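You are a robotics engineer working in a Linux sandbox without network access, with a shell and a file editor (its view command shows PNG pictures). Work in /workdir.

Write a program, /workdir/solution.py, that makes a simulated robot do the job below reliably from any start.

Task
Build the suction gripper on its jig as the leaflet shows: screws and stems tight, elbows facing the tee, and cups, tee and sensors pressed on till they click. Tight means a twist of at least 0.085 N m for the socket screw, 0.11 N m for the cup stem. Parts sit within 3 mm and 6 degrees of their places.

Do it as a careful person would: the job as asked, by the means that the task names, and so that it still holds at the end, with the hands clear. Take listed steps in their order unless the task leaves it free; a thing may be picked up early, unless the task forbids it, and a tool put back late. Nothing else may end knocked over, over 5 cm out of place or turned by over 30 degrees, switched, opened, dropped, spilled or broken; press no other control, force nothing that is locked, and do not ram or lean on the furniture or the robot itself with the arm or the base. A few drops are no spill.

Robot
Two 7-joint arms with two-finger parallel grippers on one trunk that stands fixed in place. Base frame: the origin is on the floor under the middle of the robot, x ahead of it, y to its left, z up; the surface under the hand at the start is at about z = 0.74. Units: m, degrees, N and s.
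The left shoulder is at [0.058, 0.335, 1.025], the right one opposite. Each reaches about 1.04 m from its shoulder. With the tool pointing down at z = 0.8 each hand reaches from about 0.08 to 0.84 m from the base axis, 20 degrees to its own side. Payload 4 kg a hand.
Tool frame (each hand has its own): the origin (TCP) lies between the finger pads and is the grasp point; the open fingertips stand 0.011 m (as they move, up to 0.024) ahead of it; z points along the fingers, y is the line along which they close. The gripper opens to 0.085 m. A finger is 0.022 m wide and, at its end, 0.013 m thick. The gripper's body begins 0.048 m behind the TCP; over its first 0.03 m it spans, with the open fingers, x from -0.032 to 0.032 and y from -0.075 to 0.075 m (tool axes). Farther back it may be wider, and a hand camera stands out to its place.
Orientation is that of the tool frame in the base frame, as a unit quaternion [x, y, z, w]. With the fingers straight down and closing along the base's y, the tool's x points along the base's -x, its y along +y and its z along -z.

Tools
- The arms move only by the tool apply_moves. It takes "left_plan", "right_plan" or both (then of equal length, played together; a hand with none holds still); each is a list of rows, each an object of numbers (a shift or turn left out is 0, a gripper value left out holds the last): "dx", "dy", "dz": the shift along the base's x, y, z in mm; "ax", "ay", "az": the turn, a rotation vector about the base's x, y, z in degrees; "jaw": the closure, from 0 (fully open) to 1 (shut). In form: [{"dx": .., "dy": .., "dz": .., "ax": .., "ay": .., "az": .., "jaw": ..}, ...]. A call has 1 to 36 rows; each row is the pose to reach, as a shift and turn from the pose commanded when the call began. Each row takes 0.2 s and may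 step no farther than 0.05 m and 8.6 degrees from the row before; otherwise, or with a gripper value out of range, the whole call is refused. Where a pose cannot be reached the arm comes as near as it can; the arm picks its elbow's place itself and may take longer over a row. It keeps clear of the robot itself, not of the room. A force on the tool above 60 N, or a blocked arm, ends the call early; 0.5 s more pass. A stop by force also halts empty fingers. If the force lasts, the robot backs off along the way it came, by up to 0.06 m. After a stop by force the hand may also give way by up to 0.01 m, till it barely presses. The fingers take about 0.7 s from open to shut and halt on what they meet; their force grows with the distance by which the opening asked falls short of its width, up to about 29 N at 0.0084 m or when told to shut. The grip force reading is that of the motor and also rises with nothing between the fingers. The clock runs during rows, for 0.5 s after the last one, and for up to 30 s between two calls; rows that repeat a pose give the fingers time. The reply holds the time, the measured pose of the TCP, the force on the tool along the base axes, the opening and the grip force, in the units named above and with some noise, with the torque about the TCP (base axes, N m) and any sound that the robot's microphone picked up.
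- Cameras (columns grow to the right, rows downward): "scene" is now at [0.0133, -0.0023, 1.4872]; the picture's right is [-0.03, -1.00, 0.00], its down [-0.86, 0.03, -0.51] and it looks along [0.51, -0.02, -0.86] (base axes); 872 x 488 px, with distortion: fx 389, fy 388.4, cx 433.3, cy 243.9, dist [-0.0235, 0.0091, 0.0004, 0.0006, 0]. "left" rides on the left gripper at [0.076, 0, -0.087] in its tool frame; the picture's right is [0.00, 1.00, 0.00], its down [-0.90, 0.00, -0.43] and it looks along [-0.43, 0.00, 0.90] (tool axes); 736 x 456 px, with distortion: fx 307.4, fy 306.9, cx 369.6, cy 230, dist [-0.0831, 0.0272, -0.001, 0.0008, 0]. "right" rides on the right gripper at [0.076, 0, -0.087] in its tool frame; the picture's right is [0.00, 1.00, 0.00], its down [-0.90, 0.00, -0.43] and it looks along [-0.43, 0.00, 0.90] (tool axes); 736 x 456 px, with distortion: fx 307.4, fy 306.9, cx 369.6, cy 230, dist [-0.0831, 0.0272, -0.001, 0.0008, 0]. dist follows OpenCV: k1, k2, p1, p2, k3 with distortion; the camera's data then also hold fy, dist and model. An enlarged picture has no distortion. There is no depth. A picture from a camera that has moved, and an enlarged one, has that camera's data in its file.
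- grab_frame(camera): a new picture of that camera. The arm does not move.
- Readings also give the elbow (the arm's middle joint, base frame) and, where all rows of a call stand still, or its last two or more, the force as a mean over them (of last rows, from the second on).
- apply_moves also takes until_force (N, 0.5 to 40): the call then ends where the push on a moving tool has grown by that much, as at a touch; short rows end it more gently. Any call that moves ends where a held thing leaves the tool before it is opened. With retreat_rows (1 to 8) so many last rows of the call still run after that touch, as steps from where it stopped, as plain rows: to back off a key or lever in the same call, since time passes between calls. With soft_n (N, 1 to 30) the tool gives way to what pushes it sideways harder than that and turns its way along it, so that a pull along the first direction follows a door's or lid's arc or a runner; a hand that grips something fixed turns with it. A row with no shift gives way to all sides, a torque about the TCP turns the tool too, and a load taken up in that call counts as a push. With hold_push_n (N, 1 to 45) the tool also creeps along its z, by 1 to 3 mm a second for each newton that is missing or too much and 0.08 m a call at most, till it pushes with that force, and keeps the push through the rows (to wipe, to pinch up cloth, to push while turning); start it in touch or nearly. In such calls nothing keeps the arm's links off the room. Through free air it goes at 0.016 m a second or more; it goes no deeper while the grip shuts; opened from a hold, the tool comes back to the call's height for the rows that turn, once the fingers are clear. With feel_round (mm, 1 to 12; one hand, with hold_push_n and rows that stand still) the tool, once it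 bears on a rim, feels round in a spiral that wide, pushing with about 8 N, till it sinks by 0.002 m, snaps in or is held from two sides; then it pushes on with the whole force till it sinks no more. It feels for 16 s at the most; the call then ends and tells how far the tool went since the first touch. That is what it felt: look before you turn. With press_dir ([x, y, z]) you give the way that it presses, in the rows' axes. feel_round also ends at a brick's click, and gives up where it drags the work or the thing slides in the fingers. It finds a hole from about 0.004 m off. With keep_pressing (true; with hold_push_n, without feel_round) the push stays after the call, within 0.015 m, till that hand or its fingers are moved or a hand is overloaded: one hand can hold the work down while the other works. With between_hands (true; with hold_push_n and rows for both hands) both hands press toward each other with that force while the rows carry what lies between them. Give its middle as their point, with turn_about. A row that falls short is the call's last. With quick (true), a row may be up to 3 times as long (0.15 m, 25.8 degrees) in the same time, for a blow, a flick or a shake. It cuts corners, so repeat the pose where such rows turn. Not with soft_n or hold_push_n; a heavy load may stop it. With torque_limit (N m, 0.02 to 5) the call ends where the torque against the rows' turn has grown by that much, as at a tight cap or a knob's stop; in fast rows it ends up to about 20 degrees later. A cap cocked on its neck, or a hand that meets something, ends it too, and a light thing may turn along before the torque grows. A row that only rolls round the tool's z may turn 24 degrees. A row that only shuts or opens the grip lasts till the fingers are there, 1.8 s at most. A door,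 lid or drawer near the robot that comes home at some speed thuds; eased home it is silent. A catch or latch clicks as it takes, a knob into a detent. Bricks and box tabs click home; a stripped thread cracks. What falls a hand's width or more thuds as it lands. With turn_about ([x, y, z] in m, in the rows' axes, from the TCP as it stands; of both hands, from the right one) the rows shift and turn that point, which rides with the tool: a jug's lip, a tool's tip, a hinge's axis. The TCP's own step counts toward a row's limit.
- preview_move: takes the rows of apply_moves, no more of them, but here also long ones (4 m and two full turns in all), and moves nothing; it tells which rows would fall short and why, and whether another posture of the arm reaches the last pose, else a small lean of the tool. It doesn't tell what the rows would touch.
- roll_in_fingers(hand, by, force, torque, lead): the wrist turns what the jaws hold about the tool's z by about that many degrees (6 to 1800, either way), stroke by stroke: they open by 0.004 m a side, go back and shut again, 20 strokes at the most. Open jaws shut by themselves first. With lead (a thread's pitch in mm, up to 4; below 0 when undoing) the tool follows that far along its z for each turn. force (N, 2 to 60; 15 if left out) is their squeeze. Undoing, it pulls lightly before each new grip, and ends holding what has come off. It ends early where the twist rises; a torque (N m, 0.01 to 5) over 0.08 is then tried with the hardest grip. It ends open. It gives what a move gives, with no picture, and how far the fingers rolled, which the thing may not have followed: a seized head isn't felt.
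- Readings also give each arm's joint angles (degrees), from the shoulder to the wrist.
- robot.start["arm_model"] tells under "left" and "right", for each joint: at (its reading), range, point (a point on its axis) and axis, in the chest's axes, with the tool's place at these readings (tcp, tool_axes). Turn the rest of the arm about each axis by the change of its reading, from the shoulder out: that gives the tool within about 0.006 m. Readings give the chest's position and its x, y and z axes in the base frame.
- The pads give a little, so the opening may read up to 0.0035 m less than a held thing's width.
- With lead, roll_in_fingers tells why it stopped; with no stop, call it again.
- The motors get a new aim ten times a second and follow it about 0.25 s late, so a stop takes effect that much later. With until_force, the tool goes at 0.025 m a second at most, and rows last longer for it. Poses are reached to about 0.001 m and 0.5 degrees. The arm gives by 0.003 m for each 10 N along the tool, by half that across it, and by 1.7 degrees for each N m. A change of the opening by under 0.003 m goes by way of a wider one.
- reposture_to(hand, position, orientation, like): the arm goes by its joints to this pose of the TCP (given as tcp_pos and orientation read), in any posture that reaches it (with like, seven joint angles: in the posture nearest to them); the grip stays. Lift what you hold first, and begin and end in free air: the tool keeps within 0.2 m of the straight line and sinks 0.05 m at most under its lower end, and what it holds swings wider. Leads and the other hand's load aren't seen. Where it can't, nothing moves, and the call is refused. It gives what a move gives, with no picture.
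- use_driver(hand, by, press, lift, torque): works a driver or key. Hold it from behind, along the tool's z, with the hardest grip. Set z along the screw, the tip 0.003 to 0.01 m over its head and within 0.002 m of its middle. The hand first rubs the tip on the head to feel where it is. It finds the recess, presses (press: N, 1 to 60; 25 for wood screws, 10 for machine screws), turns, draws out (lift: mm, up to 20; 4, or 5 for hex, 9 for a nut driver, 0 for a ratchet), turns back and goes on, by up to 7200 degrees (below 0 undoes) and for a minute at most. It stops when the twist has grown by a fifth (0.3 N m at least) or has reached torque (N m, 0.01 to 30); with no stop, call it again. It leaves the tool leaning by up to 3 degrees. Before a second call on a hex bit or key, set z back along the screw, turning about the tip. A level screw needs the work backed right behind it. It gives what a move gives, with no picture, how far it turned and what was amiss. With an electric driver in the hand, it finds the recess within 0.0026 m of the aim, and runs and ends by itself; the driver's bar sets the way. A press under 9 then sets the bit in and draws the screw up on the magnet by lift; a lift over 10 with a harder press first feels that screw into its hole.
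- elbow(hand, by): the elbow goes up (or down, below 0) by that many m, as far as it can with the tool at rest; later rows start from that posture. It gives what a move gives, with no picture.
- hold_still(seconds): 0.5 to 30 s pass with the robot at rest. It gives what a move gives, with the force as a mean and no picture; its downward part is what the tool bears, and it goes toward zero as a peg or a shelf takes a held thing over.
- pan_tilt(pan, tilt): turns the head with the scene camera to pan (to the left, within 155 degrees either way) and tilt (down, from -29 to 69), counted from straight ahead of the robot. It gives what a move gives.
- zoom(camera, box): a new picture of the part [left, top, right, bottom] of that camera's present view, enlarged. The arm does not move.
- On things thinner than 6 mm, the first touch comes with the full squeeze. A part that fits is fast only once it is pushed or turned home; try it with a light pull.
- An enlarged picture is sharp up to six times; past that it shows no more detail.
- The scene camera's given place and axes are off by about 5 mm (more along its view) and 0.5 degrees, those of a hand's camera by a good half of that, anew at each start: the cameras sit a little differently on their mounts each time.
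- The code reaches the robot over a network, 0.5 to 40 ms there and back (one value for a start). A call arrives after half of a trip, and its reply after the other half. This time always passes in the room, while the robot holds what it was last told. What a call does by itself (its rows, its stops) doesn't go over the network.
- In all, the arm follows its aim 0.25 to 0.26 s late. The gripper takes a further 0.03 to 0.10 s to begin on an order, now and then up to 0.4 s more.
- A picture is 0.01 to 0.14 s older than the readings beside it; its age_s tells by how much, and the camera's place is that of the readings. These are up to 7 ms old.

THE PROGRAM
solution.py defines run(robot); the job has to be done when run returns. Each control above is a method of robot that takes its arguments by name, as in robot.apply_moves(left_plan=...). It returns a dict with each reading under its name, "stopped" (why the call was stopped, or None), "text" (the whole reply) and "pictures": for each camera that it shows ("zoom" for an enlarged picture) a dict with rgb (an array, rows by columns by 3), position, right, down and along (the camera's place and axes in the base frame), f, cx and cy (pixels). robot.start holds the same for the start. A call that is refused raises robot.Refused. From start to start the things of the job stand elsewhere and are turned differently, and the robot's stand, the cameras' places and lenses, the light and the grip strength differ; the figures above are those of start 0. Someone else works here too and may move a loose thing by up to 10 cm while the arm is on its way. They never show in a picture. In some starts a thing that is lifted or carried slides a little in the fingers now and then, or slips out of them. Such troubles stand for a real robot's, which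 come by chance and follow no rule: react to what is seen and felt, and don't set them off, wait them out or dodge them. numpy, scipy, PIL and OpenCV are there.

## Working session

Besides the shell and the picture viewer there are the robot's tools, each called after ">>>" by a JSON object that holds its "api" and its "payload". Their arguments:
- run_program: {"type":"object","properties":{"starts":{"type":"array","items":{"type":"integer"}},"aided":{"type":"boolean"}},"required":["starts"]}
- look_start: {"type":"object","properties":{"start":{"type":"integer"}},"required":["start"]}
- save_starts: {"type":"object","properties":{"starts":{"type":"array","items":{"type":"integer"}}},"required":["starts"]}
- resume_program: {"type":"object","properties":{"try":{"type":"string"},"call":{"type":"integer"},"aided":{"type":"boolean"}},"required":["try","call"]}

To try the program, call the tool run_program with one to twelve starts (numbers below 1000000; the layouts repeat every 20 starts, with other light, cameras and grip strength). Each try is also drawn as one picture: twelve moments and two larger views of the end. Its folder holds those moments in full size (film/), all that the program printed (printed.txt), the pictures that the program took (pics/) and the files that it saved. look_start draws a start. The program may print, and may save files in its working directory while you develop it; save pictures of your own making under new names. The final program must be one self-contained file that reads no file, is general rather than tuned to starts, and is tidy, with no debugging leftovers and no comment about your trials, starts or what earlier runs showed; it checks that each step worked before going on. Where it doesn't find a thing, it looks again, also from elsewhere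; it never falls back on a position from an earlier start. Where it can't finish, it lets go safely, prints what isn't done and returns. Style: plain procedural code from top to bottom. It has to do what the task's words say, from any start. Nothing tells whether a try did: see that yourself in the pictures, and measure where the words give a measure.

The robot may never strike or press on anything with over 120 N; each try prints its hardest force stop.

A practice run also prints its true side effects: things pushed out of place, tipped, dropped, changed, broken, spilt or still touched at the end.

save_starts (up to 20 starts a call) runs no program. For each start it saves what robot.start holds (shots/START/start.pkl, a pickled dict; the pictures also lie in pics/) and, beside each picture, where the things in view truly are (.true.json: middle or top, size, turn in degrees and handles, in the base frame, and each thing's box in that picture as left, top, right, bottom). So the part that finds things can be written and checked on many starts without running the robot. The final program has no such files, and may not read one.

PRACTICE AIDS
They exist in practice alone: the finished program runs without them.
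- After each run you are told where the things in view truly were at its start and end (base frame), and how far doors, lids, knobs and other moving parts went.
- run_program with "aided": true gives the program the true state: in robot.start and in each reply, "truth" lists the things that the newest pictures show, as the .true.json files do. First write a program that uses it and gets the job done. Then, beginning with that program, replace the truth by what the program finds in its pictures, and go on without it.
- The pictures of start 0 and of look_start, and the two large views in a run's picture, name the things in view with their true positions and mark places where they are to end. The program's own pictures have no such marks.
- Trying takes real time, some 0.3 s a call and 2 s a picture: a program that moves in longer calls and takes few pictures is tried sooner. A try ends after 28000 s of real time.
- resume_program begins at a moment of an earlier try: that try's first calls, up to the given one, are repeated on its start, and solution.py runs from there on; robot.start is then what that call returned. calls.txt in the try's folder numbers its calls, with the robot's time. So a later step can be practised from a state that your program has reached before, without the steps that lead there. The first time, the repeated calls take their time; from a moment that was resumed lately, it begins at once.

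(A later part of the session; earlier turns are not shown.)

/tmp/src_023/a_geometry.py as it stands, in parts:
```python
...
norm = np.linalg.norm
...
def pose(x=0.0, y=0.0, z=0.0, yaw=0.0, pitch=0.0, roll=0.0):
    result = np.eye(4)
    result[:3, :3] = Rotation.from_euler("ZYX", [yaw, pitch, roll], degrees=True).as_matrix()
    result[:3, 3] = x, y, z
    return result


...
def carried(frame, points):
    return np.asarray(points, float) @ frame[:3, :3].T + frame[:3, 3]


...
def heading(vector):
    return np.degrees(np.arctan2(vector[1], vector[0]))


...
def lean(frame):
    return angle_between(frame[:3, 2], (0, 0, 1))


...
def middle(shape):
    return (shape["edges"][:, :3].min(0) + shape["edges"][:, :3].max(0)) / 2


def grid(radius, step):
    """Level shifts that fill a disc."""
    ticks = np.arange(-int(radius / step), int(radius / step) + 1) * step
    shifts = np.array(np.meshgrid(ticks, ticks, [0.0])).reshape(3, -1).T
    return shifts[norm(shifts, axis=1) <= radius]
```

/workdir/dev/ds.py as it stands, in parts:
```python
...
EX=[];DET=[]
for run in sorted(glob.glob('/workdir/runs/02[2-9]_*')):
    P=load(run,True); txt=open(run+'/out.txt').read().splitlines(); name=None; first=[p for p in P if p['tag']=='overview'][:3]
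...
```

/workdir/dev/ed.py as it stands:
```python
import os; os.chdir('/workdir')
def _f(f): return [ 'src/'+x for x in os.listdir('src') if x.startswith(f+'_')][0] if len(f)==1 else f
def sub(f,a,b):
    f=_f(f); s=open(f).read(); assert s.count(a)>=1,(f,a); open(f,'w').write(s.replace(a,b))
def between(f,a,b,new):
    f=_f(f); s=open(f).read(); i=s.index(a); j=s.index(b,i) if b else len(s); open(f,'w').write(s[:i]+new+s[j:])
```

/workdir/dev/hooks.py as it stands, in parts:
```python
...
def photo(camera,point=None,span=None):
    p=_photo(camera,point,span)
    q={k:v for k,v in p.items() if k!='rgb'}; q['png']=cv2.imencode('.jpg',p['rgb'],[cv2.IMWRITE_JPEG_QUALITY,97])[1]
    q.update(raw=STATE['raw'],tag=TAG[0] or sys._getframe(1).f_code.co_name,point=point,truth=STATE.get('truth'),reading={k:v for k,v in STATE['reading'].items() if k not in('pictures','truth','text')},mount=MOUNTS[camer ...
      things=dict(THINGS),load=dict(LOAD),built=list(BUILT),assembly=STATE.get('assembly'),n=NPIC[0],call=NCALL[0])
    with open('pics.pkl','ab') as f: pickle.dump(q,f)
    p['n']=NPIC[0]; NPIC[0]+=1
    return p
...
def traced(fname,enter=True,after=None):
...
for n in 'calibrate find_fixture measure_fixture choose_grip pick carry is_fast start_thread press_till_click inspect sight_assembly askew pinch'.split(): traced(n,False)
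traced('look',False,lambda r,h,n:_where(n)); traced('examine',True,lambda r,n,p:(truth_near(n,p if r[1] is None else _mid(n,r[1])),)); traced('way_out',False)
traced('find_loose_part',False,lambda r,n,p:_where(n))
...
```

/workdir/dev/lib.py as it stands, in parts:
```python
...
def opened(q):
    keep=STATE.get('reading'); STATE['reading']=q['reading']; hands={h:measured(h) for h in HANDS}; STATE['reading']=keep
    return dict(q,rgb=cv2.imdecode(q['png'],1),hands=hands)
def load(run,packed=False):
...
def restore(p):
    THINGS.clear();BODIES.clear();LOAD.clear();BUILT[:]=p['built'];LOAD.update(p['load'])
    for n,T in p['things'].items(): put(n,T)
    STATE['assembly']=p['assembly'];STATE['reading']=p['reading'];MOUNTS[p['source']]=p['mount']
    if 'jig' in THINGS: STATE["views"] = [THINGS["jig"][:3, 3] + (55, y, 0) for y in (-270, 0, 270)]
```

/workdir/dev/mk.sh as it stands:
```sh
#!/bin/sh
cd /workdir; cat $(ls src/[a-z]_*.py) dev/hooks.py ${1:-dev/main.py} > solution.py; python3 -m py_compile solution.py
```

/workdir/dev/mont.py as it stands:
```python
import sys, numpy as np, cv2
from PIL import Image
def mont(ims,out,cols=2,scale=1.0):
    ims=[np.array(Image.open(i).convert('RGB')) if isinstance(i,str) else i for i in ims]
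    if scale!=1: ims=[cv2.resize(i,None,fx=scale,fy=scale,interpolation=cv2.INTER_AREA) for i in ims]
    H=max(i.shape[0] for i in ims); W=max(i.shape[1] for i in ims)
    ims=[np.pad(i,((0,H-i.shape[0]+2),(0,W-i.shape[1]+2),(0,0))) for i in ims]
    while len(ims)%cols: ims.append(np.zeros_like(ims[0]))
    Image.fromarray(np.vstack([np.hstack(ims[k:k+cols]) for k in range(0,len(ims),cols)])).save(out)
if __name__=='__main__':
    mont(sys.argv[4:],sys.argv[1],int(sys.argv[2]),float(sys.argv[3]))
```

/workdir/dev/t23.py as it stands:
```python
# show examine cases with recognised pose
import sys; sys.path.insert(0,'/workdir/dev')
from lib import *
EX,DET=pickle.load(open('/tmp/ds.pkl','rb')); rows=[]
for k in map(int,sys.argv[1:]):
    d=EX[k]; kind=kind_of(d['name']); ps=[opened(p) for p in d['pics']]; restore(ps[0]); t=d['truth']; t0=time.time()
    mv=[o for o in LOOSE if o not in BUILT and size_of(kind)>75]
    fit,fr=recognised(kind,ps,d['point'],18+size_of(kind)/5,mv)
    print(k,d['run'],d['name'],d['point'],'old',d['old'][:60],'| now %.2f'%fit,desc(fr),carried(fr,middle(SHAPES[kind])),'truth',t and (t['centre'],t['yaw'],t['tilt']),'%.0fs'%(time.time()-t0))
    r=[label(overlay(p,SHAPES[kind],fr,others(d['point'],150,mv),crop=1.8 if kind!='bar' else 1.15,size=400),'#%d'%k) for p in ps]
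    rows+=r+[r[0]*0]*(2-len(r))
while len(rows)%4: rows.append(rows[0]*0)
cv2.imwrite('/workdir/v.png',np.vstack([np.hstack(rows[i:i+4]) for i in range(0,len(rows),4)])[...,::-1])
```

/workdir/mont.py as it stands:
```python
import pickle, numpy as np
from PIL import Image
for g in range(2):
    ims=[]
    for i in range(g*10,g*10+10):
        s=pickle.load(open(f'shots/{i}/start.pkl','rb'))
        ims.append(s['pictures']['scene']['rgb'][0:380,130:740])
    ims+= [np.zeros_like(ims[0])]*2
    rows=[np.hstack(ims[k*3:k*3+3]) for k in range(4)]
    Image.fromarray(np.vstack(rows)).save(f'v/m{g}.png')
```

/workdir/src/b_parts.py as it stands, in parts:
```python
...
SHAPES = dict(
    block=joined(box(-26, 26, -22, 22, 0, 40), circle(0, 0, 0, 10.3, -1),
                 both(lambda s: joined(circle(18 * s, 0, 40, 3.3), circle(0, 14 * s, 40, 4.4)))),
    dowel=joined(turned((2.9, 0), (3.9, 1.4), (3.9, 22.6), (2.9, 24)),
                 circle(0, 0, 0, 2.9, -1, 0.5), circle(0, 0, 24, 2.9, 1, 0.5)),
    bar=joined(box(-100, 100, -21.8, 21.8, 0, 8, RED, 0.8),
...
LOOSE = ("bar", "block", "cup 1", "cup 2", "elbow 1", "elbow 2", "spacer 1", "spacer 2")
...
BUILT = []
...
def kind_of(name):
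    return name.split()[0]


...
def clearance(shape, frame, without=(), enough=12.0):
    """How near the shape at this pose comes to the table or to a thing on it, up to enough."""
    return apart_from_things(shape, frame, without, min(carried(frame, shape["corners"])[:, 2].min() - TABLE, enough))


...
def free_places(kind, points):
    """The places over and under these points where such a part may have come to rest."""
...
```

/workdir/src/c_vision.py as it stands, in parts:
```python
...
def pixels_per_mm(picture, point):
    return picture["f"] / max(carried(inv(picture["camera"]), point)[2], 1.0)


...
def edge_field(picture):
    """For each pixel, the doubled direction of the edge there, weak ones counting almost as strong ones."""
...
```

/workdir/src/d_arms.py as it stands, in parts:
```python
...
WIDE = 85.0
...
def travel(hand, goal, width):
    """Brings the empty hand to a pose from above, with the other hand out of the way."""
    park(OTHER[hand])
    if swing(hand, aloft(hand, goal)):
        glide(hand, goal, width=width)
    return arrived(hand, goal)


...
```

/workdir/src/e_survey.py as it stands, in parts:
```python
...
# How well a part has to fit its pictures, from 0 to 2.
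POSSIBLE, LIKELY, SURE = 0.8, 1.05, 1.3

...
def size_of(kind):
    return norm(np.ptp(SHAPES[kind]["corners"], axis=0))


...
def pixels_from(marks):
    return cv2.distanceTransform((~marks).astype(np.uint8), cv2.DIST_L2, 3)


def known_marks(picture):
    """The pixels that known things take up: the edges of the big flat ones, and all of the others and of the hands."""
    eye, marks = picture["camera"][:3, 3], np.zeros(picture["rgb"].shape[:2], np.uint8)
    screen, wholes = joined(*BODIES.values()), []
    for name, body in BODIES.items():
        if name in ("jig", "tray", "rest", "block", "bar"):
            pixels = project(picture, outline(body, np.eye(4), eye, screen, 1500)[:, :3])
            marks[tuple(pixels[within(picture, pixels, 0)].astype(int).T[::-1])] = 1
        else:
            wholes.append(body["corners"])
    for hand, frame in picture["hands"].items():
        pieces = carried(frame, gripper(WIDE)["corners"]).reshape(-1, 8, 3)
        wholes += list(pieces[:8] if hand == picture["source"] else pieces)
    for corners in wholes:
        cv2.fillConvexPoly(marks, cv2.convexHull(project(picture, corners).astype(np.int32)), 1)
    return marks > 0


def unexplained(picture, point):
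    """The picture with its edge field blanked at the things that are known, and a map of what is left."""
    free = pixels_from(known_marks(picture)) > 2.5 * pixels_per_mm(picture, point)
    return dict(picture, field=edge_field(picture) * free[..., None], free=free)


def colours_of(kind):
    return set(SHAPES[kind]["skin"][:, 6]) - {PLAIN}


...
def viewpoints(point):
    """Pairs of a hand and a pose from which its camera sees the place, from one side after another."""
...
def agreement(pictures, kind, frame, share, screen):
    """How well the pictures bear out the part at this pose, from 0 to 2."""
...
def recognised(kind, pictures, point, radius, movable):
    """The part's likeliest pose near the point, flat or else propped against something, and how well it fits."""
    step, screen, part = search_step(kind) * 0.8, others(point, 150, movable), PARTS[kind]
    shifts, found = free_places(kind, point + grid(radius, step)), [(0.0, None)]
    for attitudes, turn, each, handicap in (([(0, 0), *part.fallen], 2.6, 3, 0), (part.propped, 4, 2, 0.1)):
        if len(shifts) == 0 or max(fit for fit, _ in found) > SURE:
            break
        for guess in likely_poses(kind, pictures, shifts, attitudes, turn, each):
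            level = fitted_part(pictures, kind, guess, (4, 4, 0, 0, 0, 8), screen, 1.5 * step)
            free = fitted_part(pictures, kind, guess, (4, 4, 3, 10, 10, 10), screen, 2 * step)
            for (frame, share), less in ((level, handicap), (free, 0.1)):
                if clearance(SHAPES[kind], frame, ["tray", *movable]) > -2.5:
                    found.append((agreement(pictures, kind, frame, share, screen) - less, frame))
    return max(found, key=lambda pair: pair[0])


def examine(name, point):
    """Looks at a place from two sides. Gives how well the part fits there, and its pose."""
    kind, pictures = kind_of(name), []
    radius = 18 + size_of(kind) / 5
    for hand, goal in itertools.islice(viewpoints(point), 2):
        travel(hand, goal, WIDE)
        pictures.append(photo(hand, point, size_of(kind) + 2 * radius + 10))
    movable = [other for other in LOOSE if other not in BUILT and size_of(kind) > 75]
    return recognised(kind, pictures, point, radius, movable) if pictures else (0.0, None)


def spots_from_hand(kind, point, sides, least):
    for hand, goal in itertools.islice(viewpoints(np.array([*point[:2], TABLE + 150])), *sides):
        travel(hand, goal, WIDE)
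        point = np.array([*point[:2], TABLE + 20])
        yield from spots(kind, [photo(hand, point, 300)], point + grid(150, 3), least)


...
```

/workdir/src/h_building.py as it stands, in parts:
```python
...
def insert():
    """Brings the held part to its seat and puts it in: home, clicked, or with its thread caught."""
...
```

```bash
cd /workdir; cat >> dev/t23.py <<'EOF'
EOF
cat > dev/t24.py <<'EOF'
# candidates of recognised
import sys; sys.path.insert(0,'/workdir/dev')
from lib import *
import lib
EX,DET=pickle.load(open('/tmp/ds.pkl','rb'))
_fp=lib.fitted_part
def fp(ps,kind,g,slack,screen,reach):
    f,s=_fp(ps,kind,g,slack,screen,reach); m=lambda T:carried(T,middle(SHAPES[kind])).round()
    print('  ',m(g),'y%.0f l%.0f'%(heading(g[:3,0]),lean(g)),'->',m(f),'y%.0f l%.0f'%(heading(f[:3,0]),lean(f)),'share %.2f'%s,'clr %.1f'%clearance(SHAPES[kind],f,['tray',*mv]),'agr %.2f'%agreement(ps,kind,f,s,screen)) if slack[2] else 0
    return f,s
lib.fitted_part=fp
for k in map(int,sys.argv[1:]):
    d=EX[k]; kind=kind_of(d['name']); ps=[opened(p) for p in d['pics']]; restore(ps[0]); t=d['truth']
    mv=[o for o in LOOSE if o not in BUILT and size_of(kind)>75]
    print(k,d['run'],d['point'],'truth',t and (t['centre'],t['yaw'],t['tilt']))
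    recognised(kind,ps,d['point'],18+size_of(kind)/5,mv)
EOF
python3 dev/t24.py 86 249 248; python3 dev/t23.py 90 213 248 12
```

```text
86 023_start17 [493.1  46.3 751.2] truth ([0.494, 0.047, 0.751], -78.0, 19)
   [493.  46. 752.] y101 l4 -> [494.  47. 750.] y102 l2 share 0.53 clr -3.7 agr 1.05
   [493.  51. 744.] y101 l0 -> [494.  51. 744.] y101 l6 share 0.50 clr -5.8 agr 1.01
   [493.  46. 760.] y101 l0 -> [494.  46. 761.] y102 l0 share 0.43 clr 1.0 agr 0.85
   [493.  46. 760.] y-77 l9 -> [494.  47. 759.] y-78 l9 share 0.39 clr 0.2 agr 0.79
   [498.  37. 744.] y101 l0 -> [497.  37. 744.] y101 l3 share 0.42 clr -4.4 agr 0.79
   [493.  42. 768.] y101 l4 -> [495.  43. 767.] y102 l6 share 0.33 clr -1.2 agr 0.72
   [498.  32. 752.] y-77 l5 -> [498.  31. 751.] y-78 l7 share 0.38 clr -5.3 agr 0.77
   [498.  32. 760.] y-77 l9 -> [497.  32. 759.] y-78 l7 share 0.34 clr 2.0 agr 0.69
   [493.  46. 750.] y-77 l15 -> [494.  47. 749.] y-79 l12 share 0.44 clr -3.6 agr 1.02
   [493.  46. 754.] y101 l30 -> [494.  47. 751.] y102 l20 share 0.80 clr -3.9 agr 1.49
   [498.  32. 750.] y-77 l15 -> [500.  32. 751.] y-78 l20 share 0.41 clr -3.8 agr 0.81
   [493.  42. 768.] y-75 l14 -> [493.  42. 768.] y-74 l13 share 0.31 clr 0.7 agr 0.64
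   [488.  56. 768.] y97 l14 -> [488.  56. 768.] y98 l12 share 0.33 clr -3.7 agr 0.59
   [498.  32. 754.] y101 l30 -> [498.  32. 753.] y102 l29 share 0.43 clr -3.9 agr 0.75
   [474.  51. 762.] y101 l70 -> [474.  50. 762.] y101 l74 share 0.39 clr -3.3 agr 0.66
   [479.  42. 778.] y101 l90 -> [478.  42. 778.] y101 l89 share 0.35 clr 10.5 agr 0.65
249 023_start27 [571.7  47.2 748. ] truth ([0.571, 0.048, 0.751], -87.0, 4)
   [572.  47. 752.] y-88 l5 -> [571.  48. 751.] y-87 l4 share 0.90 clr -2.6 agr 1.66
   [572.  47. 744.] y94 l0 -> [571.  49. 745.] y93 l0 share 0.50 clr -2.5 agr 1.11
   [567.  47. 760.] y-84 l9 -> [567.  48. 759.] y-84 l9 share 0.48 clr -3.8 agr 0.96
   [567.  47. 760.] y91 l0 -> [568.  48. 759.] y91 l2 share 0.46 clr 1.9 agr 0.97
   [572.  33. 752.] y-88 l5 -> [571.  32. 751.] y-87 l4 share 0.60 clr -4.0 agr 1.06
   [572.  62. 752.] y91 l4 -> [570.  60. 752.] y93 l4 share 0.61 clr -2.0 agr 1.03
   [567.  71. 760.] y-84 l9 -> [569.  71. 759.] y-86 l8 share 0.39 clr -3.8 agr 0.74
   [572.  33. 760.] y-88 l9 -> [572.  34. 759.] y-87 l10 share 0.37 clr -3.8 agr 0.77
   [572.  47. 750.] y-87 l15 -> [571.  48. 751.] y-87 l4 share 0.90 clr -2.6 agr 1.66
   [572.  47. 754.] y-87 l30 -> [573.  48. 754.] y-87 l24 share 0.55 clr -4.6 agr 1.13
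   [572.  33. 750.] y-87 l15 -> [572.  33. 751.] y-87 l6 share 0.48 clr -3.6 agr 0.91
   [572.  33. 754.] y-87 l30 -> [572.  33. 754.] y-85 l25 share 0.25 clr -1.5 agr 0.60
   [567.  47. 759.] y-87 l50 -> [567.  48. 760.] y-87 l45 share 0.34 clr -5.1 agr 0.70
   [572.  47. 768.] y-86 l14 -> [571.  47. 768.] y-87 l13 share 0.40 clr -2.7 agr 0.73
   [567.  66. 768.] y-86 l14 -> [568.  66. 768.] y-86 l13 share 0.28 clr -2.3 agr 0.57
   [543.  66. 778.] y90 l70 -> [543.  66. 778.] y90 l69 share 0.30 clr -4.0 agr 0.54
248 023_start27 [570.5  39.7 751.2] truth ([0.571, 0.039, 0.744], -87.0, 0)
   [570.  40. 744.] y94 l0 -> [570.  40. 745.] y93 l0 share 0.84 clr -3.0 agr 1.59
   [570.  35. 752.] y94 l5 -> [571.  36. 751.] y94 l4 share 0.41 clr -2.7 agr 0.97
   [566.  40. 760.] y-84 l9 -> [565.  39. 759.] y-84 l10 share 0.41 clr -3.3 agr 0.82
   [570.  20. 752.] y-84 l5 -> [571.  21. 751.] y-86 l3 share 0.26 clr -3.5 agr 0.65
   [570.  59. 744.] y94 l0 -> [569.  58. 745.] y93 l1 share 0.64 clr -1.9 agr 1.16
   [570.  25. 744.] y94 l0 -> [571.  25. 745.] y93 l1 share 0.60 clr -3.2 agr 1.03
   [570.   1. 752.] y91 l4 -> [570.   1. 752.] y91 l5 share 0.39 clr -0.4 agr 0.72
   [570.  16. 760.] y-88 l9 -> [572.  16. 759.] y-87 l12 share 0.27 clr -4.8 agr 0.55
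   [570.  40. 750.] y-87 l15 -> [570.  40. 749.] y-87 l12 share 0.52 clr -3.3 agr 1.21
   [570.  25. 750.] y-87 l15 -> [571.  26. 750.] y-87 l13 share 0.40 clr -3.7 agr 0.88
   [570.  35. 754.] y-87 l30 -> [570.  35. 755.] y-87 l28 share 0.46 clr 1.5 agr 0.89
   [570.  20. 754.] y-87 l30 -> [571.  20. 755.] y-87 l28 share 0.38 clr 1.4 agr 0.70
   [570.  35. 768.] y-86 l14 -> [571.  37. 768.] y-87 l15 share 0.32 clr -2.9 agr 0.60
   [566.  35. 759.] y-87 l50 -> [565.  36. 758.] y-87 l50 share 0.40 clr -1.8 agr 0.67
   [556.   1. 762.] y-87 l90 -> [557.   2. 762.] y-87 l92 share 0.28 clr 0.1 agr 0.44
   [561.  59. 768.] y-81 l14 -> [561.  60. 768.] y-81 l16 share 0.35 clr -3.3 agr 0.57
90 023_start17 bar [495.6  45.7 751.2] old True (498.2 41.8 756.0 y102.9 l0.0) TRUE [-1.2, 5.2, -16.0]  | now 0.81 (498.5 46.9 750.8) yaw -77.2 lean 31.3 [496.45  46.45 754.21] truth ([0.497, 0.047, 0.744], -77.0, 0) 26s
213 023_start25 bar [370.9   0.4 751.2] old True (368.4 -0.4 753.9 y-123.9 l8.0) TRUE [0.9, 0.8, -3.9] y | now 0.98 (365.4 -2.4 755.3) yaw -123.5 lean 9.1 [365.59  -3.04 759.26] truth ([0.369, 0.0, 0.754], -124.0, 10) 23s
248 023_start27 bar [570.5  39.7 751.2] old True (569.6 40.6 747.5 y-86.8 l20.0) TRUE [2.7, -1.5, -7.2]  | now 1.06 (569.2 57.6 741.2) yaw 93.3 lean 0.9 [569.14  57.67 745.21] truth ([0.571, 0.039, 0.744], -87.0, 0) 26s
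12 022_start10 bar [473.9 113.7 744. ] old False 26s | now 1.03 (473.0 64.8 740.0) yaw 87.8 lean 0.0 [473.03  64.75 744.  ] truth None 24s
```

View /workdir/v.png

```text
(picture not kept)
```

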